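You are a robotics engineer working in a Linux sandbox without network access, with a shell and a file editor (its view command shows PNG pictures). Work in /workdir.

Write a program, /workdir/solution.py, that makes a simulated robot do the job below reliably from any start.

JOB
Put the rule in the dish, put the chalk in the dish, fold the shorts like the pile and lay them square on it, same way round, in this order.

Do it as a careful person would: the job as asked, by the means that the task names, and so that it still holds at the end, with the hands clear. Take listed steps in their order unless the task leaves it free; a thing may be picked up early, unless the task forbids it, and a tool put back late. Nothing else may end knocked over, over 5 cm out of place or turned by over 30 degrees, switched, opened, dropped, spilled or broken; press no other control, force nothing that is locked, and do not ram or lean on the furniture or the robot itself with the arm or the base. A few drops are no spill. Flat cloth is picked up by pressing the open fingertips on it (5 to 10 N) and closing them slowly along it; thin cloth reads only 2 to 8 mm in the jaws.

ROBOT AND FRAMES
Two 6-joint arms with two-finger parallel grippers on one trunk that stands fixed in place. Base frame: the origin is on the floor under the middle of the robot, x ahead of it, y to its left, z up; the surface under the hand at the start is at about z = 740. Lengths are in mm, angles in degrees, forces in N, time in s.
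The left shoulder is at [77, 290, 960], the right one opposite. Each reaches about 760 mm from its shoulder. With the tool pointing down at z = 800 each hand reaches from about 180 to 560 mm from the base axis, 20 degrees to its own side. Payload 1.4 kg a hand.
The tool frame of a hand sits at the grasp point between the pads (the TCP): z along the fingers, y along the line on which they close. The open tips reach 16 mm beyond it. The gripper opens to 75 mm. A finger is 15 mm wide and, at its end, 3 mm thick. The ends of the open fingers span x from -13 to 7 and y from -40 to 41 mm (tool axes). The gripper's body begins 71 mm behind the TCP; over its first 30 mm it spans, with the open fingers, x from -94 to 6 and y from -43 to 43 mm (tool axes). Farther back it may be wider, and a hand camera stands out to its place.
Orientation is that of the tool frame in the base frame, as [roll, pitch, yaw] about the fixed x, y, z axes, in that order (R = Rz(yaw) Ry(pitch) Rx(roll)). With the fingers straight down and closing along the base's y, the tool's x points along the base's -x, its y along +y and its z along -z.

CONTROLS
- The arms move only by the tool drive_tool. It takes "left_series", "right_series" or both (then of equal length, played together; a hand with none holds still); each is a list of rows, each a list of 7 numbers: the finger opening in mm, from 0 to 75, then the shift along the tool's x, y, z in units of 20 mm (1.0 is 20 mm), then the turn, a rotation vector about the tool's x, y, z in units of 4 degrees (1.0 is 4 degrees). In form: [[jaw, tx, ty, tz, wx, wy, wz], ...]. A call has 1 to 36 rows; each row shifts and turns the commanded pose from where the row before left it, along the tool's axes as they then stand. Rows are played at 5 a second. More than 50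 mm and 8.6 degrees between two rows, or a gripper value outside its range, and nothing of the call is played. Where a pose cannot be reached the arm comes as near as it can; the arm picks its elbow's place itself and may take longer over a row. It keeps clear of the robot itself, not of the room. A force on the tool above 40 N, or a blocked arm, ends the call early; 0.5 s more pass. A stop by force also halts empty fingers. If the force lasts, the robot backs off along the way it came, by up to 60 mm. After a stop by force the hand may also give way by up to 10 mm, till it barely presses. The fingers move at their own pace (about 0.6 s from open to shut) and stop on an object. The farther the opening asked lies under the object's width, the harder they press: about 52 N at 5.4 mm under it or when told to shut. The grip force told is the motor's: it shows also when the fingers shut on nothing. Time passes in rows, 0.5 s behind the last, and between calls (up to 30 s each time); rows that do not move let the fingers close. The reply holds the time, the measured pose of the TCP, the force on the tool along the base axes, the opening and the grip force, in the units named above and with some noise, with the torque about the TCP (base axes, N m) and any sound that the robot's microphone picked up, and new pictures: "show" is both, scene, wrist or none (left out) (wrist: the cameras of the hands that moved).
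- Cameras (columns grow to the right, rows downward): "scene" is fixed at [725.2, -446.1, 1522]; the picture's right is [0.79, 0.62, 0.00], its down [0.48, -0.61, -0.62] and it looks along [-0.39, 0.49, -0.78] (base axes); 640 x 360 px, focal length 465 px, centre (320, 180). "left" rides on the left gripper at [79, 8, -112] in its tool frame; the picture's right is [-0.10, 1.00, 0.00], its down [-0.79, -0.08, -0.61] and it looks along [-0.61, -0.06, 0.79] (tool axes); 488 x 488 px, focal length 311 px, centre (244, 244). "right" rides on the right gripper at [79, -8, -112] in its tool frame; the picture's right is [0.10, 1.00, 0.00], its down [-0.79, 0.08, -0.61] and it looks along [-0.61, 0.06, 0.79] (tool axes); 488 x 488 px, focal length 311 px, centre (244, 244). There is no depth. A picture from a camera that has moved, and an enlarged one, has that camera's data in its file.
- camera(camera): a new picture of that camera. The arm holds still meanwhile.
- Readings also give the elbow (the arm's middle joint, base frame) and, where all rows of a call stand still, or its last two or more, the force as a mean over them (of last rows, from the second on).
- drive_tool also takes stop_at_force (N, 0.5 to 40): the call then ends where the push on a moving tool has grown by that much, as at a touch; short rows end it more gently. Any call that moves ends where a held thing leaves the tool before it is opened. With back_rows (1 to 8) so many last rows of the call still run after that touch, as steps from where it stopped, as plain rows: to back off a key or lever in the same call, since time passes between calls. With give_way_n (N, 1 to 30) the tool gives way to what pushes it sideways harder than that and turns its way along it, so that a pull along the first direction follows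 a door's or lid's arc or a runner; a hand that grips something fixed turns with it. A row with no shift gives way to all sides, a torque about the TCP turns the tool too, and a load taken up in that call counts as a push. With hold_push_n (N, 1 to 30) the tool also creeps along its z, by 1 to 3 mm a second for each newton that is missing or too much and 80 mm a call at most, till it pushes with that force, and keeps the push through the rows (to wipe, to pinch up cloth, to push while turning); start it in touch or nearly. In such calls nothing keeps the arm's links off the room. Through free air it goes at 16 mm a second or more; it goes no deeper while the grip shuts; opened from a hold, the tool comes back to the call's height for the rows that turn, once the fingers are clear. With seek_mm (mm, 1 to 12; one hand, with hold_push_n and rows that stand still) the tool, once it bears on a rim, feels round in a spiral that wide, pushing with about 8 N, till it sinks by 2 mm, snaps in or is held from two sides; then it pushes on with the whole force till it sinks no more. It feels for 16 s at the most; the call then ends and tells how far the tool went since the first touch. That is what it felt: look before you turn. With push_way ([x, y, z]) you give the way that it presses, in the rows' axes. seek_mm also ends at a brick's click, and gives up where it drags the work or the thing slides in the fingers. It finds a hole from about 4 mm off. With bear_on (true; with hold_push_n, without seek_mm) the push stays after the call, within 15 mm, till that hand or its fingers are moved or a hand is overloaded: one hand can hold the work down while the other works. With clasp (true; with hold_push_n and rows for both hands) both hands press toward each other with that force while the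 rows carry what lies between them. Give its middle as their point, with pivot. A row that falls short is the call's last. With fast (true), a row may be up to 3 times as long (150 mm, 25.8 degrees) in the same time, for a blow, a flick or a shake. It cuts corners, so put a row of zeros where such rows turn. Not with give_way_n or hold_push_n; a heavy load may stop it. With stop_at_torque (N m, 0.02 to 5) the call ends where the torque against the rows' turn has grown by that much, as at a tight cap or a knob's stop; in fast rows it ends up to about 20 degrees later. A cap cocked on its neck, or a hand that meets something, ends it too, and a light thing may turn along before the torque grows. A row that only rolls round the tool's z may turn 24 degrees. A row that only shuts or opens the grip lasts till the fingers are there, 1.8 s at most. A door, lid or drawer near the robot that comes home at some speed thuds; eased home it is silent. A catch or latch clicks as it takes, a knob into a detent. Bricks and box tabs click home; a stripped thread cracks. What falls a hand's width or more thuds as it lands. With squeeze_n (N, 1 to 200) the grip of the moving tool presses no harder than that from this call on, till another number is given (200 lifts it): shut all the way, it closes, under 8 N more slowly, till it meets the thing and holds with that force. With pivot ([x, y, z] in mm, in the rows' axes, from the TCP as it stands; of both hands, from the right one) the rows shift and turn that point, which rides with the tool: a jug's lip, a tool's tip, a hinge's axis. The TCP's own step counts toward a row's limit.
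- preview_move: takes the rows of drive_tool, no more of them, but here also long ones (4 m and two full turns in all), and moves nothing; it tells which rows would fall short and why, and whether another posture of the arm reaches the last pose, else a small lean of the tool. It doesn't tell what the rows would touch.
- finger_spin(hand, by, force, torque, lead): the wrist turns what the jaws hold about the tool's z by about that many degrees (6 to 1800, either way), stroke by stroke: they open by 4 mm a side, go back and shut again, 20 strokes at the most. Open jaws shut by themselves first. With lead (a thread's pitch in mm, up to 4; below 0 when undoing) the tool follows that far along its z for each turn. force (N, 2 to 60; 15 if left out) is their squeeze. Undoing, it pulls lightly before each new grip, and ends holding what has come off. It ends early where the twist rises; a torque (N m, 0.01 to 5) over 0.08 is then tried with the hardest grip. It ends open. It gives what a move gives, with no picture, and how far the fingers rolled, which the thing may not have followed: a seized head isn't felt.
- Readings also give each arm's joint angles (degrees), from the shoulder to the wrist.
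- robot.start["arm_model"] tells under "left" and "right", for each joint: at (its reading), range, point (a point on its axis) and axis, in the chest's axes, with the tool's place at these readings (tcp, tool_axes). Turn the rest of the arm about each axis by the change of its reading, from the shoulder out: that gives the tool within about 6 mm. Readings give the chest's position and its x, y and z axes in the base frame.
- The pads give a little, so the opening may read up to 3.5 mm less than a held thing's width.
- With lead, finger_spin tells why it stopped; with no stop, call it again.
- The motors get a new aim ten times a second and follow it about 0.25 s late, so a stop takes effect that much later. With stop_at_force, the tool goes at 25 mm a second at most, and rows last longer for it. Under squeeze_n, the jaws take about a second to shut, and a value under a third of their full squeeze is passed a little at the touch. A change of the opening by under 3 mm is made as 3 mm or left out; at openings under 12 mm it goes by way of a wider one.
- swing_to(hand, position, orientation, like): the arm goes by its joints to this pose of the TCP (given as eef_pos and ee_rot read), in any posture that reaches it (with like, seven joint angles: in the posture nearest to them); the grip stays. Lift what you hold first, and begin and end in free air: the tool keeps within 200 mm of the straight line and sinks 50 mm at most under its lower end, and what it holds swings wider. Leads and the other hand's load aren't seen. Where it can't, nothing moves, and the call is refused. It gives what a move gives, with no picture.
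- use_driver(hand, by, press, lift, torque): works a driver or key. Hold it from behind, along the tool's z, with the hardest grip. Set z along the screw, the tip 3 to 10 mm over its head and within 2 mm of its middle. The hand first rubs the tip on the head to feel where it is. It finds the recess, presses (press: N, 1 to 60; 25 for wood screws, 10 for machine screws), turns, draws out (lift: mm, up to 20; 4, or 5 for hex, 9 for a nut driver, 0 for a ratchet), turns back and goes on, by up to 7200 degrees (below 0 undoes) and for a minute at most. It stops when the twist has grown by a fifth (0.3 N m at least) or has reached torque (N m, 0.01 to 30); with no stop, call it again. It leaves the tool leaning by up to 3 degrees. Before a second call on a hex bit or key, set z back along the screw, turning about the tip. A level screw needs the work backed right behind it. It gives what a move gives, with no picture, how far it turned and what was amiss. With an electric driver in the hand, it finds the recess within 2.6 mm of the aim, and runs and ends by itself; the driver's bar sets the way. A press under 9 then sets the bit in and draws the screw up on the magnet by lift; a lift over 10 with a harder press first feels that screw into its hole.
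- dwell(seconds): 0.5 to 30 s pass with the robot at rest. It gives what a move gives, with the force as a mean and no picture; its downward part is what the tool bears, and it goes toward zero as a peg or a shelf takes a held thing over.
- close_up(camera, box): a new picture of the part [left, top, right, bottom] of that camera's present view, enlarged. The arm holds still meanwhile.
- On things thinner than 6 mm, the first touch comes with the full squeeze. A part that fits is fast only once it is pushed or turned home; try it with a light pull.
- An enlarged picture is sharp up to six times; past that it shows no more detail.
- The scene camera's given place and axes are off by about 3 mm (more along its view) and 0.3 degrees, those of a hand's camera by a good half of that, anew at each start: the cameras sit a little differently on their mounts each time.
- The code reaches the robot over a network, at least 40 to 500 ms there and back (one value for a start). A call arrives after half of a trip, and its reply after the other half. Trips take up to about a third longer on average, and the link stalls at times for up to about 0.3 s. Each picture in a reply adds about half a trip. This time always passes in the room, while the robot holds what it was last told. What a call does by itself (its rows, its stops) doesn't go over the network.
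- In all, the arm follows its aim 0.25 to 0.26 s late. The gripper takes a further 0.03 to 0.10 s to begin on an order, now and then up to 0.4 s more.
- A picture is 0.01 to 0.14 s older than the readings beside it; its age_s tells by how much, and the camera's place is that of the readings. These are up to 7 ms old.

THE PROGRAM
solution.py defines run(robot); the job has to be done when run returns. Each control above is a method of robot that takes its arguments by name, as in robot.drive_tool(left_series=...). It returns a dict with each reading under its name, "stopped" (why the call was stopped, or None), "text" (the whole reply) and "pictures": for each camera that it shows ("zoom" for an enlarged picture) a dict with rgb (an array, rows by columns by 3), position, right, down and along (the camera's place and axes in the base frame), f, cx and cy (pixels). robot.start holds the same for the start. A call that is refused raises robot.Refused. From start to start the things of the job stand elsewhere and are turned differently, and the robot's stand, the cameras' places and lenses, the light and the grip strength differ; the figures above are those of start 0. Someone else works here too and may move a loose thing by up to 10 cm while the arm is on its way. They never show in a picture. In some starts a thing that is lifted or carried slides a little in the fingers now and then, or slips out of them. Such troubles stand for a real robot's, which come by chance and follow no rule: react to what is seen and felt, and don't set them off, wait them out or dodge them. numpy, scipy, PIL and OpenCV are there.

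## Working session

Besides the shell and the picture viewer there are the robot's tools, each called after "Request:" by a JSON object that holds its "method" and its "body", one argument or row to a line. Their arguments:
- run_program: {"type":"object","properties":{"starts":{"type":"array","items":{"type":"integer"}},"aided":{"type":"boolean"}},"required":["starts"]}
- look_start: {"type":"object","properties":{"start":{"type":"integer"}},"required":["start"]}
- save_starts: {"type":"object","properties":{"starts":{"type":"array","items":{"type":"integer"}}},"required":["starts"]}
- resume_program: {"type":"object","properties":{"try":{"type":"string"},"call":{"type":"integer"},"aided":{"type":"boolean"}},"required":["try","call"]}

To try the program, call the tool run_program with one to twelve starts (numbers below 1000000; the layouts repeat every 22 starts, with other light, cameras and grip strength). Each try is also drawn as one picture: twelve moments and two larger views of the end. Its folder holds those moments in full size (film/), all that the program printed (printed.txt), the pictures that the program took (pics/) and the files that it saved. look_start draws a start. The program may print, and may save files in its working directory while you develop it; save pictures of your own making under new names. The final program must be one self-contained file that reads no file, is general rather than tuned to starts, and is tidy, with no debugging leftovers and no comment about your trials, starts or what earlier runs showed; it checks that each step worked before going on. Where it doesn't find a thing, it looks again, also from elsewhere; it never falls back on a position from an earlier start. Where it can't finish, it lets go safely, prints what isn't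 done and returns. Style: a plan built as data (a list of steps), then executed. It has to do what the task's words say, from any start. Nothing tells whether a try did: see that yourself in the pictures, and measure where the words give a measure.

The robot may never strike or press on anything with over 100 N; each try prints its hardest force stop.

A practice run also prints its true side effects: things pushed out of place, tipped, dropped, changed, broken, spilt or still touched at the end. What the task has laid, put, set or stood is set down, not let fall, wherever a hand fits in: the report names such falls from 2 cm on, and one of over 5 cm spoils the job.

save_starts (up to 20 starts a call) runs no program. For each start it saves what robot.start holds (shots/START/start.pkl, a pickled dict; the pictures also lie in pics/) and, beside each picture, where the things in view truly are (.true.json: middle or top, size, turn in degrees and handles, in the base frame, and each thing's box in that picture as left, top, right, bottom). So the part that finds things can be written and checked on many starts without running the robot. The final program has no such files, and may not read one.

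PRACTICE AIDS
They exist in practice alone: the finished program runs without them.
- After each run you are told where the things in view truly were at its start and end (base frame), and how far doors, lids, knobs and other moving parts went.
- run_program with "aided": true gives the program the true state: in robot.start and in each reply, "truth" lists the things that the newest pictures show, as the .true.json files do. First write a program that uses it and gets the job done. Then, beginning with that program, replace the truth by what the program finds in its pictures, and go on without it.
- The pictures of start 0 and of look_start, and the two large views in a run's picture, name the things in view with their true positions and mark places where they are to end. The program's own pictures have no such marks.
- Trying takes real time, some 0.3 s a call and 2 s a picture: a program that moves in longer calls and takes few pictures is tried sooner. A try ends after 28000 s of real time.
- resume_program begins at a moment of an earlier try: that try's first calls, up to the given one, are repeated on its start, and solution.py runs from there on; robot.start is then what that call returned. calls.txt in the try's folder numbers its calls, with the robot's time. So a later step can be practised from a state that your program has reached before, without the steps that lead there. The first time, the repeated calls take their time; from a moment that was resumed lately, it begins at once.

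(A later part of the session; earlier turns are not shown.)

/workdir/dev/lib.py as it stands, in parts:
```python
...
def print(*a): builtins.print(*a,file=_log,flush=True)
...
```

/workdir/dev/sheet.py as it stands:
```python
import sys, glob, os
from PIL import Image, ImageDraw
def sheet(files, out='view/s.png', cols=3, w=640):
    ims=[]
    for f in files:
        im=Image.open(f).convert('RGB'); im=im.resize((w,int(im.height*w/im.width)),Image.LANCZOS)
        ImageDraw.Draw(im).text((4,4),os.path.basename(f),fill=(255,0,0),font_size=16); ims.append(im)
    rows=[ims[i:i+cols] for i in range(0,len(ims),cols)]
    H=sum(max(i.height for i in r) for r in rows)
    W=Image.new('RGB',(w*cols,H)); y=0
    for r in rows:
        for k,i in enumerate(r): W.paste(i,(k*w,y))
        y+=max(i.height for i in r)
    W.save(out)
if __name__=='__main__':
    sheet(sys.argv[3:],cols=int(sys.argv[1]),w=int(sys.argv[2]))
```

View /workdir/view/s.png

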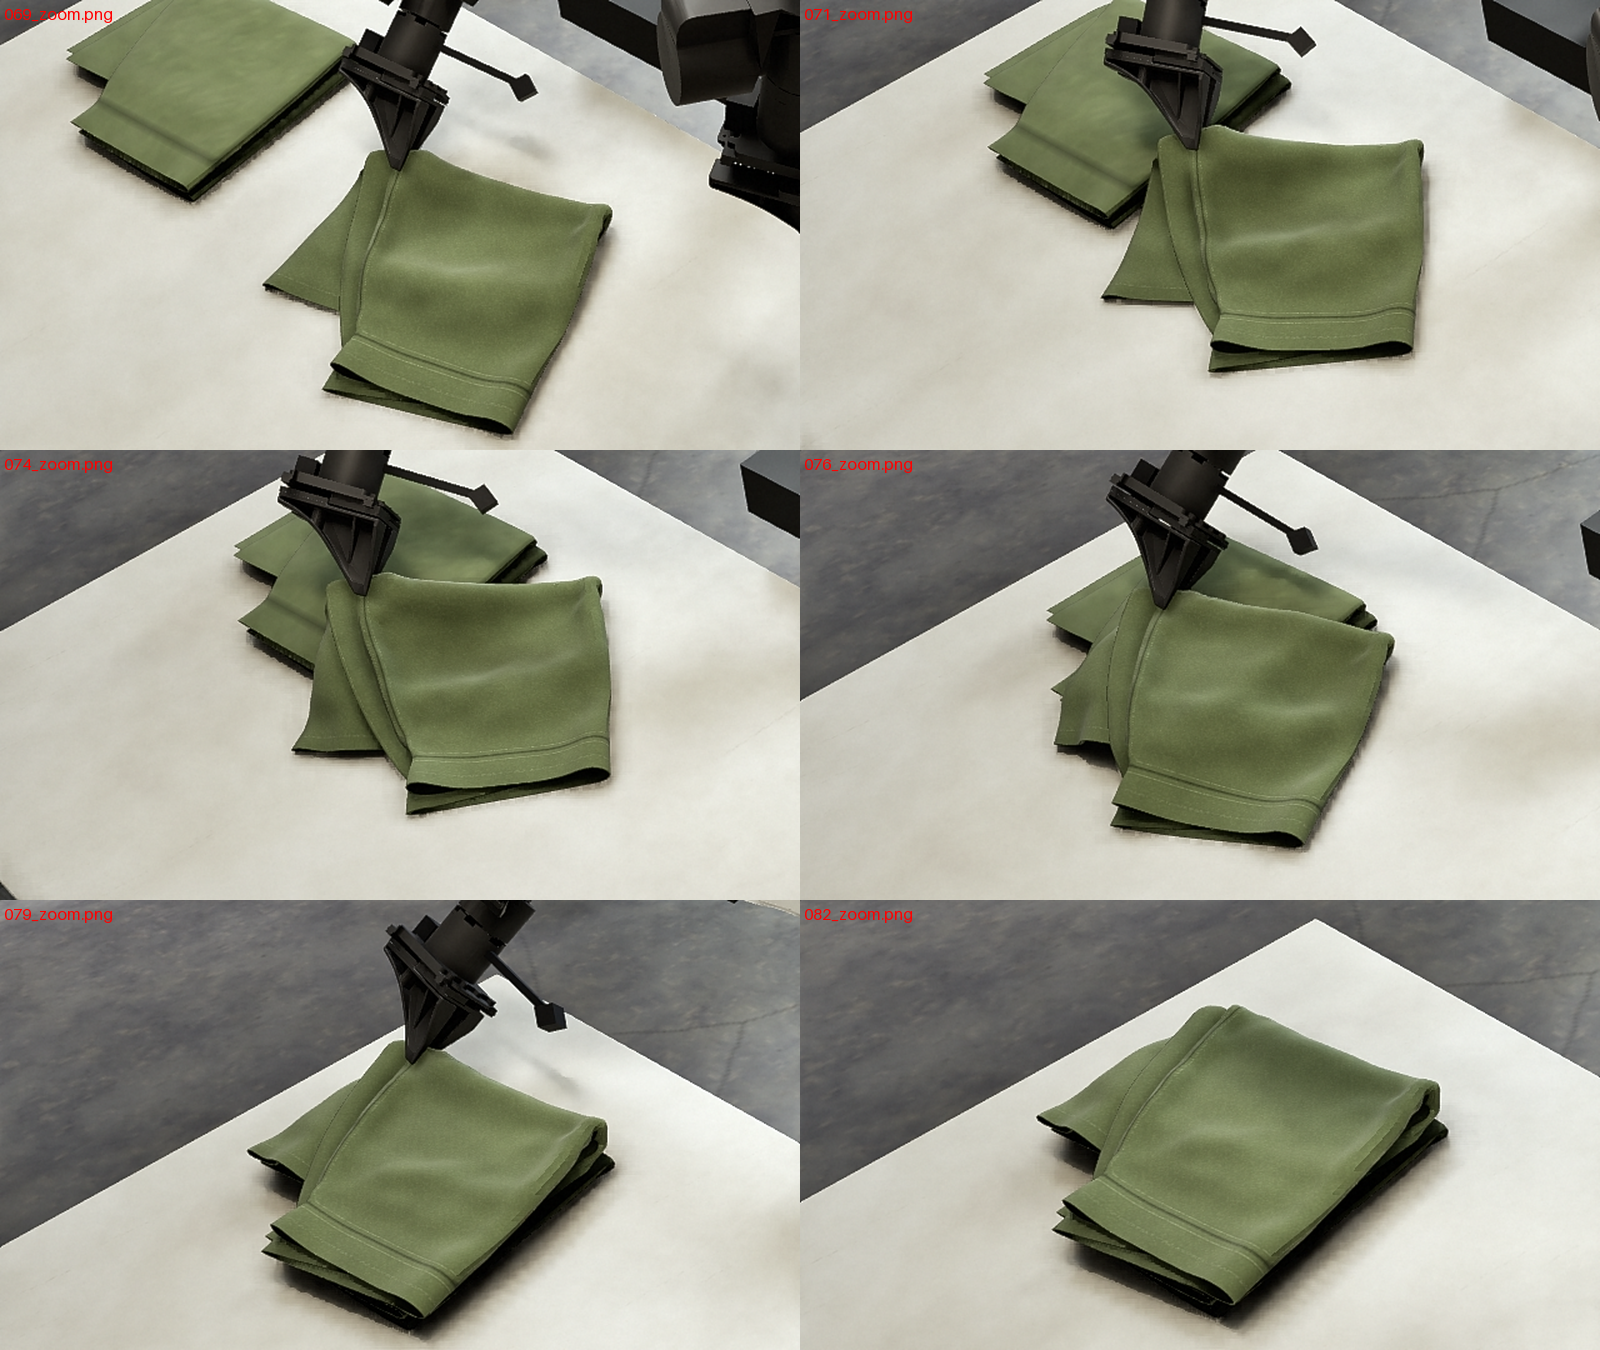

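View /workdir/runs/026_start46/film.png

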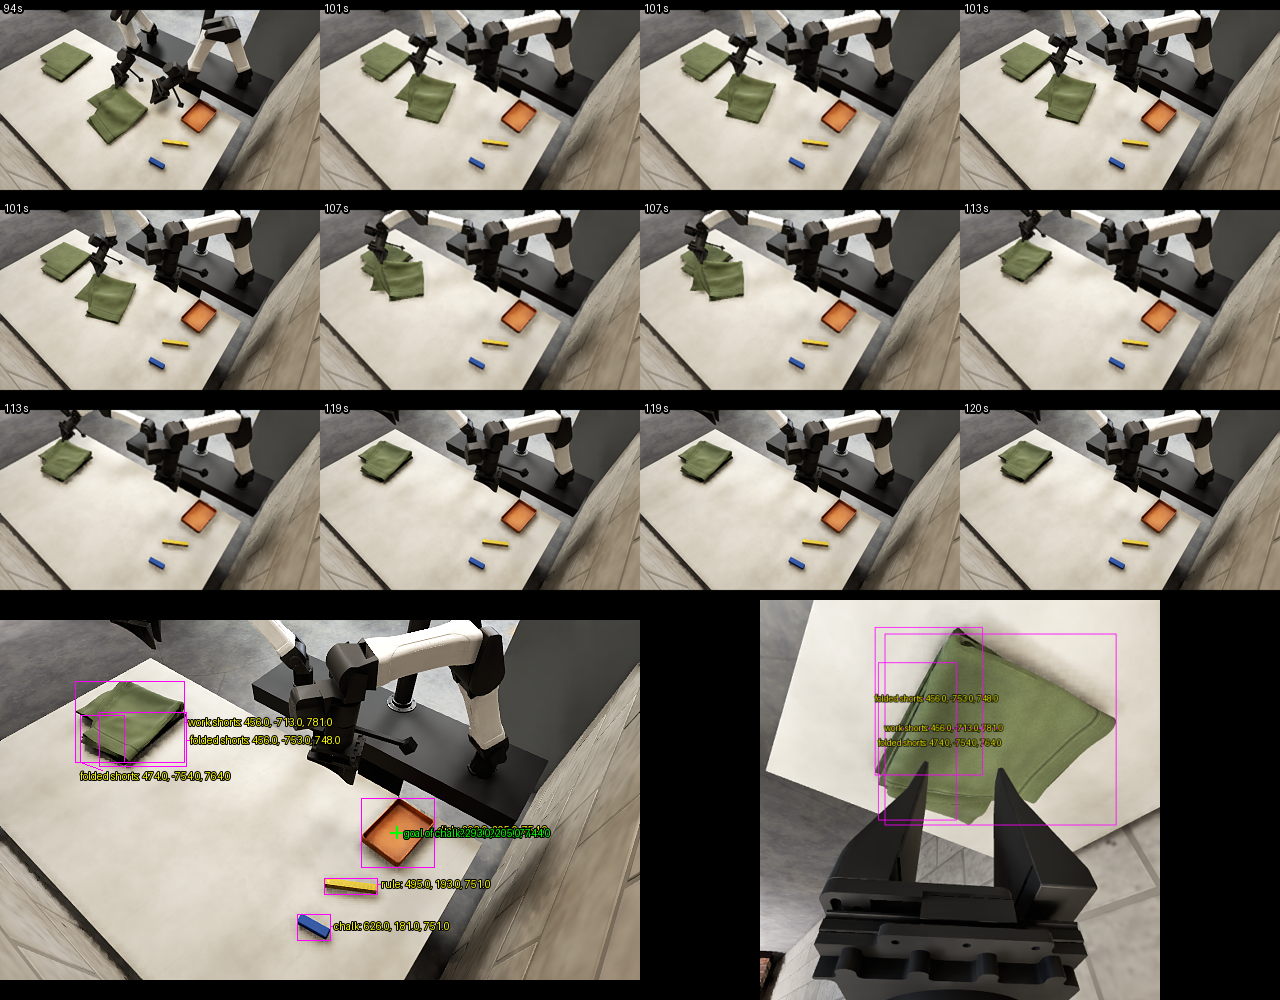

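```bash
cd /workdir; for f in e1 e2 truepose t5 t6 ortho; do echo "--- $f"; cat dev/$f.py; done; cat runs/006_start0/calls.txt | cut -c1-150
```

```text
--- e1
def run(robot):
    robot = Log(robot)
    try: body(robot)
    finally: robot.save()

def show(r, side='right'):
    print(round(r['real'],1), r['clock'], r[side+'_eef_pos'], r[side+'_ee_rot'], r[side+'_ft_force'], r[side+'_gripper_width'], r[side+'_grasp_force'], r['stopped'])

def body(robot):
    s = robot.start
    p = np.array(s['right_eef_pos']); R = rpy_R(s['right_ee_rot'])
    def go(p1, R1, jaw=75, step=25, hold=0, **kw):
        nonlocal p, R
        p1 = np.array(p1, float)
        rows = rows_between(p, R, p1, R1, jaw, step) + [[jaw,0,0,0,0,0,0]]*hold
        r = robot.drive_tool(right_series=rows, **kw)
        p, R = p1, R1
        print('goal', p1, end=' '); show(r)
        return r
    r = robot.close_up(camera='scene', box=[10, 45, 170, 165]); print(r['text'], r['real'], list(r))
    r = go([330,-560,1000], tool_R(-45), show='both'); print(r['text'])
    for i in range(3): go(p, R)
    go([300,-620,950], tool_R(-50), show='wrist')
    r = robot.preview_move(right_series=[[75,-30,0,0,0,0,0]]); print(r)
    go([280,-500,850], tool_R(0), show='wrist')
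    go([280,-500,790], tool_R(0))
    r = go([280,-500,740], tool_R(0), step=5, stop_at_force=5); print(r['text'])
    r = robot.drive_tool(right_series=[[75,0,0,0,0,0,0]]*3, hold_push_n=7, show='both'); show(r); print(r['text'])
    r = robot.drive_tool(right_series=[[float(j),0,0,0,0,0,0] for j in np.linspace(75,0,16)]+[[0,0,0,0,0,0,0]]*2, hold_push_n=7, show='both'); show(r); print(r['text'])
    r = robot.drive_tool(right_series=[[0,0,0,-0.5,0,0,0]]*5, show='both'); show(r); print(r['text'])
    r = robot.close_up(camera='scene', box=[110, 40, 290, 175])
    r = robot.drive_tool(right_series=[[0,0,0,-1,0,0,0]]*5, show='both'); show(r); print(r['text'])
    r = robot.close_up(camera='scene', box=[110, 40, 290, 175])
    r = robot.drive_tool(right_series=[[0,0,0,1,0,0,0]]*5, show='both'); show(r)
    r = robot.drive_tool(right_series=[[75,0,0,0,0,0,0]]*5+[[75,0,0,-1,0,0,0]]*8, show='both'); show(r)
--- e2
def run(robot):
    robot = Log(robot)
    try: body(robot)
    finally: robot.save()

def body(robot):
    arms = {s: Arm(robot, s) for s in ('left', 'right')}
    L, R = arms['left'], arms['right']
    views = [
        (([260, 330, 980], 0, 0, 0), ([300, -300, 990], 0, 0, 0)),
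        (([330, 200, 950], -20, 0, 0), ([250, -600, 970], -50, 0, 0)),
        (([420, 200, 900], 40, 0, 0), ([330, -640, 900], 0, 0, 0)),
        (([300, 100, 900], -70, 0, 0), ([500, -400, 950], 70, 15, -10)),
        (([480, 150, 950], 0, 20, -20), ([480, -300, 950], -90, 10, 0)),
        (([260, 330, 980], 0, 0, 0), ([620, -200, 830], 10, 40, 10)),
    ]
    for l, r_ in views:
        r = play(robot, arms, {'left': L.joint_path(l[0], tool_R(*l[1:])), 'right': R.joint_path(r_[0], tool_R(*r_[1:]))})
        r = play(robot, arms, {'left': L.line(L.p), 'right': R.line(R.p)}, show='both')
    robot.close_up(camera='scene', box=[0, 0, 320, 180])
    robot.close_up(camera='scene', box=[320, 0, 640, 180])
    robot.close_up(camera='scene', box=[0, 180, 320, 360])
    robot.close_up(camera='scene', box=[320, 180, 640, 360])
--- truepose
import sys,glob; sys.path.insert(0,'dev')
from ortho import *
from kin import *
from scipy.spatial import cKDTree
from scipy.optimize import least_squares
from scipy.ndimage import gaussian_filter1d
OUT=gaussian_filter1d(np.load('dev/outline.npy').astype(float),1.5,axis=0,mode='wrap')
def normals(c,k=3):
    t=np.roll(c,-k,0)-np.roll(c,k,0); t/=np.linalg.norm(t,axis=1)[:,None]+1e-9
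    return np.c_[t[:,1],-t[:,0]]
ON=normals(OUT); OUT=OUT+ON*0.5*np.sign(np.mean(np.sum(ON*(OUT-OUT.mean(0)),1)))
def edges(rgb):
    o=cv2.GaussianBlur(rgb.astype('f4'),(0,0),.8)
    g=(o[...,1]-(o[...,0]+o[...,2]*2)/3)/(o.sum(-1)/3+10)
    green=(g>0.13)&(o[...,1]>o[...,0])
    v=o.min(-1); lvl=np.percentile(v,97)
    white=(v>.62*lvl)&~green
    white=cv2.morphologyEx(white.astype('u1'),cv2.MORPH_OPEN,np.ones((3,3)))>0
    green=cv2.morphologyEx(green.astype('u1'),cv2.MORPH_OPEN,np.ones((3,3)))>0
    near=lambda m,k:cv2.dilate(m.astype('u1'),np.ones((k,k)))>0
    rim=white&near(~white,3)
    a=np.argwhere(rim&near(green,5))[:,::-1]+.5
    b=np.argwhere(rim&~near(green,15))[:,::-1]+.5
    return a,b
def ground(p,uv,z,pos=None,Rc=None):
    Rc=np.c_[p['right'],p['down'],p['along']] if Rc is None else Rc
    pos=p['position'] if pos is None else pos
    d=np.c_[(uv[:,0]-p['cx'])/p['f'],(uv[:,1]-p['cy'])/p['f'],np.ones(len(uv))]@Rc.T
    t=(z-pos[2])/np.minimum(d[:,2],-1e-3)
    return pos[:2]+d[:,:2]*t[:,None],t
tree=cKDTree(OUT)
def fit(p,sh,x0=None):
    a,b=edges(p['rgb']); a=a[::2]; b=b[::3]
    Rc=np.c_[p['right'],p['down'],p['along']]
    pose=lambda x:(p['position']+x[:3],rotv(np.radians(x[3:]))@Rc)
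    x=np.zeros(6)
    for gate in (45,35,25,15,10,6,4,3,3,3):
        A,ta=ground(p,a,744,*pose(x)); B,tb=ground(p,b,740,*pose(x))
        d,i=tree.query(A-sh); ma=(d<gate*np.maximum(1,ta/300))&(ta<900)
        B=B-sh
        E=np.c_[B[:,0]-186,B[:,0]-934,B[:,1]-396,B[:,1]+1002]; j=np.abs(E).argmin(1); mb=(np.abs(E).min(1)<gate*np.maximum(1,tb/300))&(tb<900)&(gate<20)
        def res(x):
            A,_=ground(p,a[ma],744,*pose(x)); B,_=ground(p,b[mb],740,*pose(x)); B=B-sh
            E=np.c_[B[:,0]-186,B[:,0]-934,B[:,1]-396,B[:,1]+1002]
            return np.r_[np.sum((A-sh-OUT[i[ma]])*ON[i[ma]],1)*300/np.maximum(ta[ma],250),E[np.arange(len(E)),j[mb]]*300/np.maximum(tb[mb],250)*.7,x[:3]/3,x[3:]/1]
        r=least_squares(res,x,loss='soft_l1',f_scale=max(1,gate/4)); x=r.x
    C=np.linalg.inv(r.jac.T@r.jac)
    return x,ma.sum(),mb.sum(),np.sqrt(np.mean(r.fun**2)),r.jac.T@r.jac
if __name__=='__main__':
    np.set_printoptions(precision=1,suppress=True,linewidth=200)
    D=[]
    for s in range(22):
        L=pickle.load(open(glob.glob(f'runs/00[67]_start{s}/log.pkl')[0],'rb'))
        w=[t for t in L[0][2]['truth'] if t['name']=='work shorts'][0]['centre']
        sh=np.array([w[0]-468,w[1]+260])
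        for side in ('right','left'):
            k=Kin(L[0][2],side)
            for c in L:
                p=c[2].get('pictures',{}).get(side)
                if p is None: continue
                x,na,nb,rms,H=fit(p,sh)
                q=np.radians(np.array(c[2][side+'_joint angles'])[k.idx])
                pos,R,J,_=k.fk(q,True)
                Jc=J.copy(); Jc[:3]+=np.cross(J[3:].T,p['position']-pos).T; Jc[:3]*=np.pi/180
                dq=np.linalg.solve(Jc.T@H@Jc+np.eye(6)*1,Jc.T@H@x)
                tip=x[:3]+np.cross(np.radians(x[3:]),pos-p['position'])
                D.append(dict(s=s,side=side,q=q,x=x,H=H,Jc=Jc,k=k,na=na,nb=nb,rms=rms,tip=tip,cmd=c[2].get(side+'_cmd')))
                if s in(0,1,2) and side=='right' or s==0: print(s,side,np.degrees(q).round(),'x',x,na,nb,round(rms,1),'dq',dq,'tip',tip)
    pickle.dump(D,open('dev/poses.pkl','wb'))
--- t5
import pickle,sys,numpy as np
from PIL import Image, ImageDraw
side=sys.argv[1]; runs=sys.argv[2:]
rows=[]
for run in runs:
    L=pickle.load(open(f'{run}/log.pkl','rb')); ims=[]
    for i,(n,kw,r) in enumerate(L):
        if 'hold_push_n' in kw and kw.get('show') and side+'_series' in kw:
            ims+= [(L[i-1][2]['pictures'][side]['rgb'],''),(r['pictures'][side]['rgb'],f"{r[side+'_gripper_width']} {r[side+'_grasp_force']}")]
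    rows.append(ims)
S=240
W=Image.new('RGB',(S*max(map(len,rows)),S*len(rows)))
for j,ims in enumerate(rows):
    for i,(im,t) in enumerate(ims):
        a=Image.fromarray(im).crop((154,100,334,280)).resize((S,S),Image.LANCZOS); ImageDraw.Draw(a).text((3,3),t,fill=(255,0,0),font_size=16); W.paste(a,(i*S,j*S))
W.save('view/s.png')
--- t6
import sys,glob,pickle; sys.path.insert(0,'/tmp')
from l import *
import builtins; print=builtins.print
model=turn_rates(); print(np.degrees(model[2]), 1/np.abs(model[1]).max())
for s in range(22):
    L=pickle.load(open(glob.glob(f'runs/00[67]_start{s}/log.pkl')[0],'rb'))
    p=max([t for _,_,r in L for t in r.get('truth',[]) if t['name']=='folded shorts'],key=lambda t:t['centre'][2])
    a=np.radians(p['yaw']+90); PU,PV=axes(a); K1=np.array(p['centre'][:2])-PU*102-PV*92
    out=[]
    for K0,t0 in (((432,-272),-5),((480,-290),15)):
        path,th,off=plan_tow(np.array(K0,float),np.radians(t0),K1,a,model,reach=715)
        out.append(f"err {np.degrees(th[-1]-a):.1f} off {np.degrees(off).min():.0f}..{np.degrees(off).max():.0f} maxth {np.degrees(th.max()):.0f} maxr {np.linalg.norm(path-[60,-300],axis=1).max():.0f}")
    print(s,p['centre'][:2],p['yaw']+90,K1.round(),*out)
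--- ortho
import numpy as np, cv2, pickle
def proj(p,P):
    d=np.asarray(P,float)-p['position']
    z=d@np.asarray(p['along'])
    return np.stack([p['cx']+p['f']*(d@np.asarray(p['right']))/z, p['cy']+p['f']*(d@np.asarray(p['down']))/z],-1),z
def ortho(p,z=742,x0=1000,x1=50,y0=550,y1=-1050,res=1.0):
    xs=np.arange(x0,x1,-res); ys=np.arange(y0,y1,-res)
    X,Y=np.meshgrid(xs,ys,indexing='ij')
    uv,zz=proj(p,np.stack([X,Y,np.full_like(X,z)],-1))
    uv[zz<=0]=-1e4
    im=cv2.remap(p['rgb'],(uv[...,0]-.5).astype('f4'),(uv[...,1]-.5).astype('f4'),cv2.INTER_CUBIC)
    return im
def grid(im,x0=1000,x1=50,y0=550,y1=-1050,res=1.0,step=100):
    im=im.copy()
    for x in range(int(np.ceil(x1/step)*step),int(x0)+1,step):
        r=int((x0-x)/res); im[min(r,im.shape[0]-1),::4]=(255,0,0); cv2.putText(im,str(x),(2,r-2),0,0.4,(255,0,0),1)
    for y in range(int(np.ceil(y1/step)*step),int(y0)+1,step):
        c=int((y0-y)/res); im[::4,min(c,im.shape[1]-1)]=(255,0,0); cv2.putText(im,str(y),(c+2,12),0,0.4,(255,0,0),1)
    return im
1 2.2 s drive_tool
2 3.1 s drive_tool
3 6.1 s drive_tool
4 7.0 s drive_tool
5 9.6 s drive_tool
6 10.4 s drive_tool
7 14.4 s drive_tool
8 15.3 s drive_tool
9 20.8 s drive_tool
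10 21.6 s drive_tool
11 25.4 s drive_tool
12 26.2 s drive_tool
13 26.5 s close_up
14 26.7 s close_up
15 26.9 s close_up
16 27.1 s close_up
```

```bash
cd /workdir; python3 - <<'E'
import pickle,glob,numpy as np,json
for n in range(22):
    d=f'runs/006_start{n}' if n<11 else f'runs/007_start{n}'
    L=pickle.load(open(d+'/log.pkl','rb'))
    T={}
    for name,kw,r in L:
        for t in r.get('truth',[]) or []:
            k=t['name']
            if k=='folded shorts' and t['centre'][2]<755: continue
            T.setdefault(k,t)
    f=lambda k:(f"{T[k]['centre'][0]:.0f},{T[k]['centre'][1]:.0f},{T[k].get('yaw',0):.0f}" if k in T else '-')
    rl=lambda k:f"{np.hypot(T[k]['centre'][0]-60,T[k]['centre'][1]-300):.0f}/{np.hypot(T[k]['centre'][0]-60,T[k]['centre'][1]+300):.0f}"
    print(n,'shorts',f('work shorts'),'rule',f('rule'),rl('rule'),'chalk',f('chalk'),rl('chalk'),'dish',f('dish'),rl('dish'),'pile',f('folded shorts'), T['rule']['size'],T['chalk']['size'],T['dish']['size'])
E
```

```text
0 shorts 468,-260,0 rule 520,260,97 462/725 chalk 643,185,-4 594/758 dish 311,161,-105 287/525 pile 391,-780,-86 [125.0, 16.0, 22.0] [75.0, 22.0, 22.0] [120.0, 170.0, 28.0]
1 shorts 468,-260,0 rule 445,168,-75 407/606 chalk 596,211,155 543/741 dish 302,200,-68 262/555 pile 454,-746,-94 [125.0, 16.0, 22.0] [75.0, 22.0, 22.0] [120.0, 170.0, 28.0]
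2 shorts 468,-260,0 rule 495,193,-60 448/657 chalk 626,181,99 578/743 dish 293,205,-95 252/556 pile 474,-753,-83 [125.0, 16.0, 22.0] [75.0, 22.0, 22.0] [120.0, 170.0, 28.0]
3 shorts 418,-310,0 rule 464,37,145 482/526 chalk 546,201,-170 496/698 dish 281,158,-112 263/509 pile 414,-811,-84 [125.0, 16.0, 22.0] [75.0, 22.0, 22.0] [120.0, 170.0, 28.0]
4 shorts 468,-260,0 rule 508,259,-159 450/716 chalk 603,122,-26 571/688 dish 315,178,-119 283/542 pile 429,-788,-95 [125.0, 16.0, 22.0] [75.0, 22.0, 22.0] [120.0, 170.0, 28.0]
5 shorts 468,-310,0 rule 437,162,-77 401/596 chalk 559,124,128 529/655 dish 287,146,-92 274/500 pile 495,-812,-82 [125.0, 16.0, 22.0] [75.0, 22.0, 22.0] [120.0, 170.0, 28.0]
6 shorts 468,-210,0 rule 520,220,-138 467/694 chalk 699,60,-175 683/733 dish 286,237,-90 235/583 pile 446,-730,-95 [125.0, 16.0, 22.0] [75.0, 22.0, 22.0] [120.0, 170.0, 28.0]
7 shorts 418,-310,0 rule 422,62,-83 433/512 chalk 566,84,22 550/635 dish 242,111,-93 262/449 pile 457,-823,-87 [125.0, 16.0, 22.0] [75.0, 22.0, 22.0] [120.0, 170.0, 28.0]
8 shorts 518,-210,0 rule 501,187,-96 455/657 chalk 657,239,46 600/804 dish 354,227,-69 303/603 pile 456,-749,-89 [125.0, 16.0, 22.0] [75.0, 22.0, 22.0] [120.0, 170.0, 28.0]
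9 shorts 468,-210,0 rule 462,168,-143 423/617 chalk 536,282,98 476/752 dish 298,225,-97 250/576 pile 497,-740,-84 [125.0, 16.0, 22.0] [75.0, 22.0, 22.0] [120.0, 170.0, 28.0]
10 shorts 468,-260,0 rule 484,188,-86 439/646 chalk 659,54,-69 648/696 dish 304,177,-68 273/536 pile 522,-779,-82 [125.0, 16.0, 22.0] [75.0, 22.0, 22.0] [120.0, 170.0, 28.0]
11 shorts 418,-310,0 rule 431,55,-59 445/513 chalk 546,155,177 507/666 dish 268,128,-81 270/476 pile 382,-818,-83 [125.0, 16.0, 22.0] [75.0, 22.0, 22.0] [120.0, 170.0, 28.0]
12 shorts 418,-310,0 rule 494,162,-37 455/634 chalk 501,13,19 526/541 dish 257,96,-90 284/442 pile 425,-818,-108 [125.0, 16.0, 22.0] [75.0, 22.0, 22.0] [120.0, 170.0, 28.0]
13 shorts 518,-210,0 rule 511,176,-79 468/656 chalk 648,224,158 593/788 dish 379,224,-97 328/613 pile 472,-729,-91 [125.0, 16.0, 22.0] [75.0, 22.0, 22.0] [120.0, 170.0, 28.0]
14 shorts 418,-310,0 rule 547,47,-101 549/598 chalk 479,39,-127 494/539 dish 254,108,-85 273/452 pile 448,-824,-95 [125.0, 16.0, 22.0] [75.0, 22.0, 22.0] [120.0, 170.0, 28.0]
15 shorts 468,-260,0 rule 545,255,124 487/737 chalk 520,63,-24 517/586 dish 301,183,-90 268/540 pile 430,-796,-89 [125.0, 16.0, 22.0] [75.0, 22.0, 22.0] [120.0, 170.0, 28.0]
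16 shorts 468,-260,0 rule 488,181,59 444/644 chalk 604,141,16 567/700 dish 339,175,-100 306/551 pile 456,-772,-96 [125.0, 16.0, 22.0] [75.0, 22.0, 22.0] [120.0, 170.0, 28.0]
17 shorts 418,-310,0 rule 414,109,-93 402/541 chalk 483,79,-121 477/568 dish 276,115,-97 284/468 pile 354,-804,-93 [125.0, 16.0, 22.0] [75.0, 22.0, 22.0] [120.0, 170.0, 28.0]
18 shorts 518,-110,0 rule 530,338,17 472/792 chalk 656,228,-162 600/796 dish 345,335,-91 287/696 pile 489,-597,-97 [125.0, 16.0, 22.0] [75.0, 22.0, 22.0] [120.0, 170.0, 28.0]
19 shorts 418,-310,0 rule 486,112,-120 466/593 chalk 622,16,125 630/645 dish 245,120,-95 258/459 pile 392,-803,-88 [125.0, 16.0, 22.0] [75.0, 22.0, 22.0] [120.0, 170.0, 28.0]
20 shorts 468,-260,0 rule 494,129,-135 466/610 chalk 597,140,-81 560/694 dish 318,181,-79 284/546 pile 409,-797,-88 [125.0, 16.0, 22.0] [75.0, 22.0, 22.0] [120.0, 170.0, 28.0]
21 shorts 468,-260,0 rule 522,95,63 505/608 chalk 537,212,-61 485/700 dish 313,167,-86 286/531 pile 460,-787,-85 [125.0, 16.0, 22.0] [75.0, 22.0, 22.0] [120.0, 170.0, 28.0]
```

```bash
cd /workdir; cat dev/t3.py; echo ----; cat dev/t4.py; python3 - <<'E'
import pickle,numpy as np
L=pickle.load(open('runs/006_start0/log.pkl','rb'))
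r=L[2][2]
print({k:v for k,v in r['pictures']['left'].items() if k!='rgb'})
print(r['text'])
print(L[0][2]['arm_model']['left'])
print({k:v for k,v in L[-1][2]['pictures']['zoom'].items() if k!='rgb'},L[-1][2]['pictures']['zoom']['rgb'].shape)
print([round(c[2].get('real',0),1) for c in L])
E
python3 dev/sheet.py 4 400 runs/006_start0/pics/*_{left,right}.png
```

```text
import sys; sys.path.insert(0,'dev')
from truepose import *
np.set_printoptions(precision=2,suppress=True,linewidth=200)
# direct fit: per start+arm joint offsets + mount, then per-view residual pose
def views(s,side):
    L=pickle.load(open(glob.glob(f'runs/00[67]_start{s}/log.pkl')[0],'rb'))
    w=[t for t in L[0][2]['truth'] if t['name']=='work shorts'][0]['centre']
    sh=np.array([w[0]-468,w[1]+260]); k=Kin(L[0][2],side); V=[]
    for c in L:
        p=c[2].get('pictures',{}).get(side)
        if p is None: continue
        q=np.radians(np.array(c[2][side+'_joint angles'])[k.idx]); pos,R,J,P=k.fk(q,True)
        Jc=J.copy(); Jc[:3]+=np.cross(J[3:].T,p['position']-pos).T; Jc[:3]*=np.pi/180
        M=np.zeros((6,6)); M[:3,:3]=R; M[3:,3:]=R
        a,b=edges(p['rgb'])
        V.append(dict(p=p,q=q,Jc=Jc,M=M,a=a[::3],b=b[::5],J=J,P=P,pos=pos,R=R))
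    return V,sh
def solve(V,sh,sv):
    n=len(V); x=np.zeros(12+6*n)
    def pose(v,x,i):
        e=v['Jc']@(x[:6]+x[12+6*i:18+6*i])+v['M']@x[6:12]; p=v['p']
        return p['position']+e[:3],rotv(np.radians(e[3:]))@np.c_[p['right'],p['down'],p['along']]
    for it,gate in enumerate((35,25,15,10,6,4,4,3)):
        sel=[]
        for i,v in enumerate(V):
            A,ta=ground(v['p'],v['a'],744,*pose(v,x,i)); B,tb=ground(v['p'],v['b'],740,*pose(v,x,i)); B=B-sh
            d,j=tree.query(A-sh); ma=(d<gate*np.maximum(1,ta/300))&(ta<800)&((A-sh)[:,0]<670)
            E=np.c_[B[:,0]-186,B[:,0]-934,B[:,1]-396,B[:,1]+1002]; mb=(np.abs(E).min(1)<gate*np.maximum(1,tb/300))&(tb<900)&(gate<20)
            sel.append((ma,j[ma],300/np.maximum(ta[ma],250),mb,np.abs(E).argmin(1)[mb],300/np.maximum(tb[mb],250)))
        s_=sv if it>4 else 1e-3
        def res(x):
            r=[x[:6]/np.array([.7,.7,.7,1.5,1.5,1.5]),x[6:9]/1.5,x[9:12]/.2,x[12:]/s_]
            for i,(v,(ma,j,wa,mb,jb,wb)) in enumerate(zip(V,sel)):
                A,_=ground(v['p'],v['a'][ma],744,*pose(v,x,i)); B,_=ground(v['p'],v['b'][mb],740,*pose(v,x,i)); B=B-sh
                E=np.c_[B[:,0]-186,B[:,0]-934,B[:,1]-396,B[:,1]+1002]
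                r+= [np.sum((A-sh-OUT[j])*ON[j],1)*wa*.4,E[np.arange(len(E)),jb]*wb*.3]
            return np.concatenate(r)
        r0=res(x); Jm=np.array([(res(x+np.eye(len(x))[k]*1e-4)-r0)/1e-4 for k in range(len(x))]).T
        w=np.ones(len(r0)); w[len(x):]=1/np.sqrt(1+(r0[len(x):]/(.4*max(1,gate/4)))**2)
        x=x-np.linalg.solve(Jm.T@(Jm*w[:,None]),Jm.T@(r0*w))
        if it==4: rms0=np.sqrt(np.mean(res(x)[len(x):]**2))/.4
    return x,rms0,np.sqrt(np.mean(res(x)[len(x):]**2))/.4
X=[];Tp=[]
for s in range(22):
    V,sh=views(s,'right'); V=V[:6]
    x,r0,r1=solve(V,sh,.3)
    tips=[v['J'][:3]@np.radians(x[:6]+x[12+6*i:18+6*i]) for i,v in enumerate(V)]
    print(s,x[:6],x[6:9],round(r0,2),round(r1,2),'tip',np.mean(tips,0).round(1),np.std(tips,0).round(1)); X.append(x); Tp.append(tips)
X=np.array(X); print('mean',X[:,:6].mean(0),'sd',X[:,:6].std(0)); print(X[:,12:].mean(0).reshape(-1,6)); print(X[:,12:].std(0).reshape(-1,6)); print(np.mean(Tp,0),np.std(Tp,0))
----
import pickle,re,sys,numpy as np
sys.path.insert(0,'dev')
from kin import *
from scipy.optimize import minimize
def skel(k,q):
    p,R,_,P=k.fk(q,True)
    w=p+R@k.wrist
    seg=lambda a,b,n: a+(b-a)*np.linspace(0,1,n)[:,None]
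    T=lambda pts: p+np.array(pts,float)@R.T
    return [seg(P[1],P[2],8),seg(P[2],P[3],8),seg(P[3],w,3),T([[-44,0,-166],[-44,0,-130]]),T([[-44,0,-95],[-70,0,-90],[-20,0,-90]]),T([[79,0,-115],[30,0,-120]]),T([[0,0,0],[-10,0,-40]])]
D=[];Y=[]
for s in (15,46,3,33):
    st=pickle.load(open(f'runs/013_start{s}/log.pkl','rb'))[0][2]
    kl,kr=Kin(st,'left'),Kin(st,'right')
    for qr,qs,t in pickle.load(open(f'runs/013_start{s}/prev.pkl','rb')):
        m=re.search(r'\(row (\d+): the arm would meet the other',t)
        if m: n=int(m.group(1))-1; items=[(n,1),(n-1,0)]
        elif t.startswith('every'): items=[(len(qs)-1,0)]
        else: continue
        B=skel(kr,qr)
        for i,y in items:
            A=skel(kl,qs[i]); D.append([[np.linalg.norm(a[:,None]-b[None],axis=-1).min() for b in B] for a in A]); Y.append(y)
D=np.array(D);Y=np.array(Y);print(len(Y),Y.sum())
def gap(r): return (D-r[:,None]-r[None,:]).reshape(len(D),-1).min(1)
def loss(r):
    g=gap(r); return np.log1p(np.exp(np.where(Y==1,g,-g)/4)).sum()+1e-3*((r-45)**2).sum()
r=minimize(loss,np.full(7,45.),method='Powell').x; g=gap(r)
print(r.round(1), 'hit gaps',np.percentile(g[Y==1],[0,10,50,90,100]).round(),'free gaps',np.percentile(g[Y==0],[0,5,10,50]).round())
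import collections
print(collections.Counter([tuple(map(int,np.unravel_index((d-r[:,None]-r[None,:]).argmin(),(7,7)))) for d in D[Y==1]]))
print(np.percentile(D[Y==1].reshape(Y.sum(),-1).min(1),[0,10,50,90,100]).round(), np.percentile(D[Y==0].reshape((1-Y).sum(),-1).min(1),[0,1,10,50]).round())
# richer model: spheres with free places in link frames
def frames(k,q):
    R=np.eye(3);t=np.zeros(3);F=[]
    for a,p,d in zip(k.axis,k.point,q-k.at):
        Ri=axis_rot(a,d); t=t+R@(p-Ri@p); R=R@Ri; F.append((R@p+t,R@a))
    return F
print(kl.point, kl.axis, np.degrees(kl.lim))
{'position': array([ 182.9,  337.6, 1091.5]), 'right': array([0.0882, 0.9961, 0.0014]), 'down': array([ 0.7847, -0.0704,  0.6158]), 'along': array([ 0.6135, -0.0531, -0.7879]), 'f': 310.6, 'cx': 244.0, 'cy': 244.0, 'age_s': 0.039}
clock: 3.1
left_eef_pos: [262.1, 330.4, 979.8]
left_ee_rot: [179.9, 0.2, -179.5]
left_ft_force: [2.7, -0.4, 2.2]
left_mean force: [3.44, 0.13, 1.06]
left_moment: [0.03, -0.04, 0.0]
left_gripper_width: 74.9
left_grasp_force: 0.1
left_joint angles: [-7.1, -5.5, 0.0, 109.8, 75.4, 90.0, -6.6]
left_elbow: [55.0, 298.9, 1222.9]
right_eef_pos: [299.1, -298.0, 989.7]
right_ee_rot: [179.9, -0.6, 179.7]
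right_ft_force: [3.1, -0.9, 2.3]
right_mean force: [4.03, 0.15, 1.74]
right_moment: [0.01, -0.02, -0.05]
right_gripper_width: 74.9
right_grasp_force: 0.0
right_joint angles: [0.3, 3.0, 0.0, 99.4, 78.2, 89.9, 0.6]
right_elbow: [93.9, -300.1, 1224.2]
left joints allow a turn about the tool's z of: [120.0, -130.0]
right joints allow a turn about the tool's z of: [120.0, -120.0]
chest position: [0.1, -0.1, 959.9]
chest axes: [[1.0, 0.0, 0.0], [0.0, 1.0, 0.0], [0.0, 0.0, 1.0]]
{'at': [30.02, 14.18, 0.0, 94.7, 70.72, 89.57, 29.5], 'range': [[-148.0, 173.0], [-88.0, 118.0], [0.0, 0.0], [2.0, 175.0], [-88.0, 88.0], [2.0, 178.0], [-118.0, 118.0]], 'point': [[60.0, 300.0, -40.9], [77.3, 290.0, 0.0], [77.3, 290.0, 0.0], [133.3, 257.6, 256.0], [350.8, 131.9, 233.4], [385.5, 111.9, 159.7], [351.4, 131.3, 124.1]], 'axis': [[0.0, 0.0, -1.0], [0.5004, 0.8658, 0.0], [0.0, 0.0, 0.0], [0.5004, 0.8658, 0.0], [0.5004, 0.8658, 0.0], [0.8658, -0.5004, 0.0069], [-0.0022, 0.01, 0.9999]], 'slides': [False, False, False, False, False, False, False], 'tcp': [307.7, 130.4, -7.0], 'tool_axes': [[-1.0, 0.0091, -0.0023], [0.0091, 0.9999, -0.01], [0.0022, -0.01, -0.9999]]}
{'position': array([ 725.2, -446.1, 1522. ]), 'right': array([0.7864, 0.6177, 0.    ]), 'down': array([ 0.4829, -0.6147, -0.6236]), 'along': array([-0.3852,  0.4904, -0.7817]), 'f': 929.4, 'cx': 0.0, 'cy': 0.0, 'age_s': 0.038} (360, 640, 3)
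[0, 1.5, 1.6, 1.9, 1.2, 1.7, 1.3, 3.6, 1.6, 3.6, 1.7, 2.6, 1.6, 0.6, 0.5, 0.5, 0.5]
```

View /workdir/view/s.png

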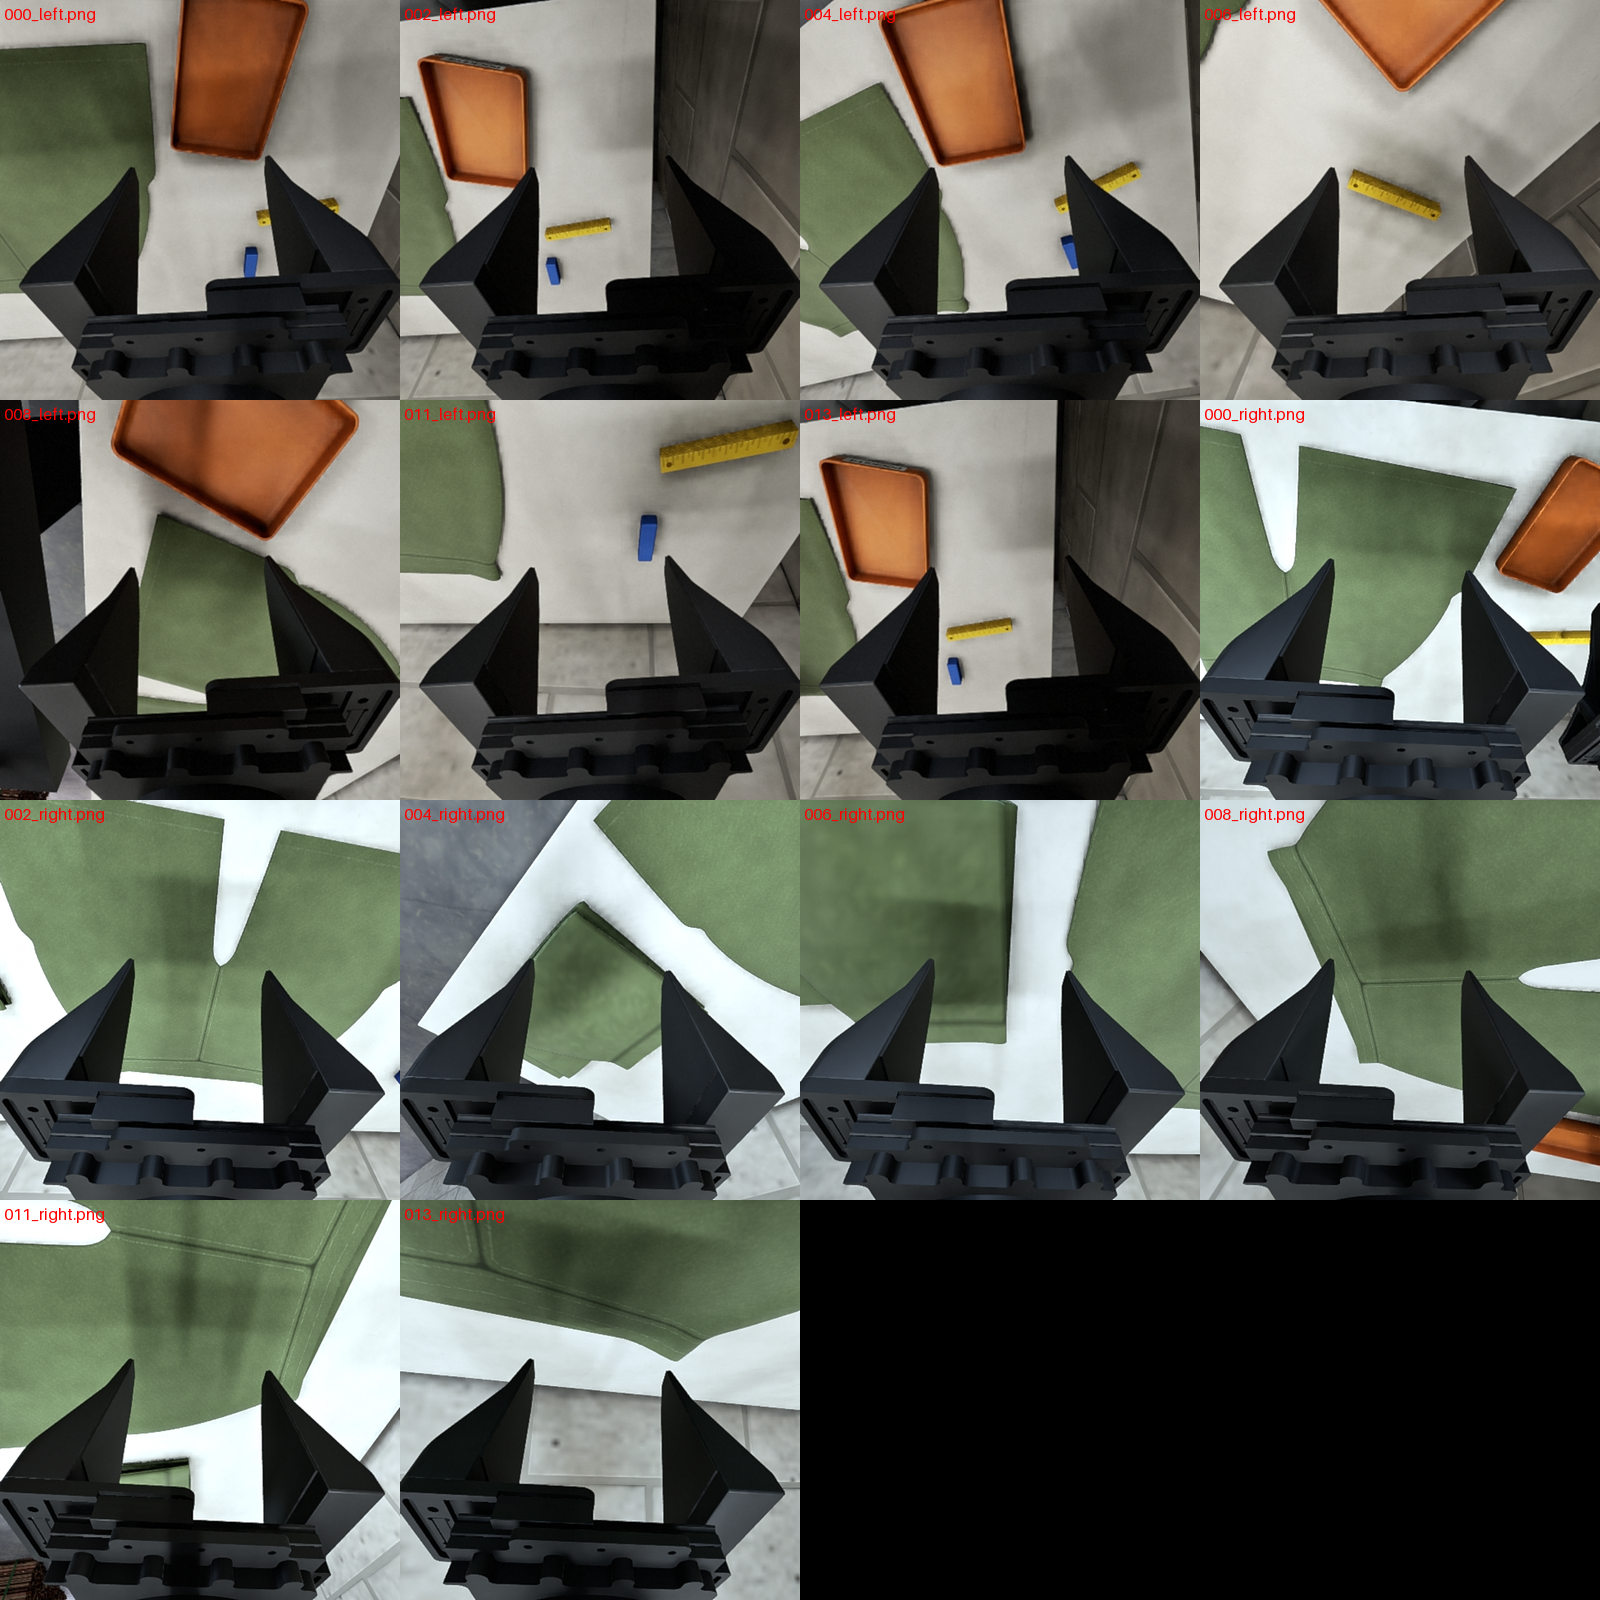

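```bash
cd /workdir; ls runs; for d in runs/0{14,15,16,17,18,19}_*; do echo $d $(grep -c . $d/calls.txt) $(grep -h -c 'edge at touch' $d/my.txt $d/printed.txt 2>/dev/null) $(grep -h -c '^slid' $d/my.txt $d/printed.txt 2>/dev/null); done
```

```text
003_start1
004_start15
005_start15
006_start0
006_start1
006_start10
006_start2
006_start3
006_start4
006_start5
006_start6
006_start7
006_start8
006_start9
007_start11
007_start12
007_start13
007_start14
007_start15
007_start16
007_start17
007_start18
007_start19
007_start20
007_start21
009_start15
012_start15
012_start3
012_start33
012_start46
013_start15
013_start3
013_start33
013_start46
014_start15
014_start3
014_start33
014_start46
015_start15
015_start3
015_start33
015_start46
016_start15
016_start3
016_start39
016_start46
017_start46
018_start46
019_start46
020_start46
021_start46
022_start46
023_start46
024_start46
025_start46
026_start46
runs/014_start15 22 0 0 2 0
runs/014_start3 22 0 0 2 0
runs/014_start33 21 0 0 2 0
runs/014_start46 22 0 0 2 0
runs/015_start15 29 2 0 2 0
runs/015_start3 30 2 0 2 0
runs/015_start33 29 2 0 2 0
runs/015_start46 29 2 0 2 0
runs/016_start15 92 0 0 0 0
runs/016_start3 78 0 0 0 0
runs/016_start39 91 0 0 0 0
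runs/016_start46 96 0 0 0 0
runs/017_start46 50 0 0 0 0
runs/018_start46 48 0 0 0 0
runs/019_start46 37 0 0 0 0
```

```bash
cd /workdir; cat runs/015_start46/printed.txt | cut -c1-260; ls runs/015_start46/pics/*.png | tr '\n' ' '; python3 dev/sheet.py 5 380 $(ls runs/015_start46/pics/*.png | grep -v scene | tail -n +9 | head -25)
```

```text
runs/015_start46/pics/000_left.png runs/015_start46/pics/000_right.png runs/015_start46/pics/000_scene.png runs/015_start46/pics/003_left.png runs/015_start46/pics/010_left.png runs/015_start46/pics/011_left.png runs/015_start46/pics/014_right.png runs/015_start46/pics/015_right.png runs/015_start46/pics/020_right.png runs/015_start46/pics/021_right.png runs/015_start46/pics/022_zoom.png runs/015_start46/pics/023_left.png runs/015_start46/pics/023_right.png runs/015_start46/pics/025_zoom.png runs/015_start46/pics/026_left.png runs/015_start46/pics/026_right.png runs/015_start46/pics/028_zoom.png runs/015_start46/pics/029_left.png runs/015_start46/pics/029_right.png runs/015_start46/pics/030_zoom.png runs/015_start46/pics/031_left.png runs/015_start46/pics/031_right.png runs/015_start46/pics/033_left.png runs/015_start46/pics/033_right.png runs/015_start46/pics/036_right.png runs/015_start46/pics/036_scene.png runs/015_start46/pics/037_zoom.png 
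```

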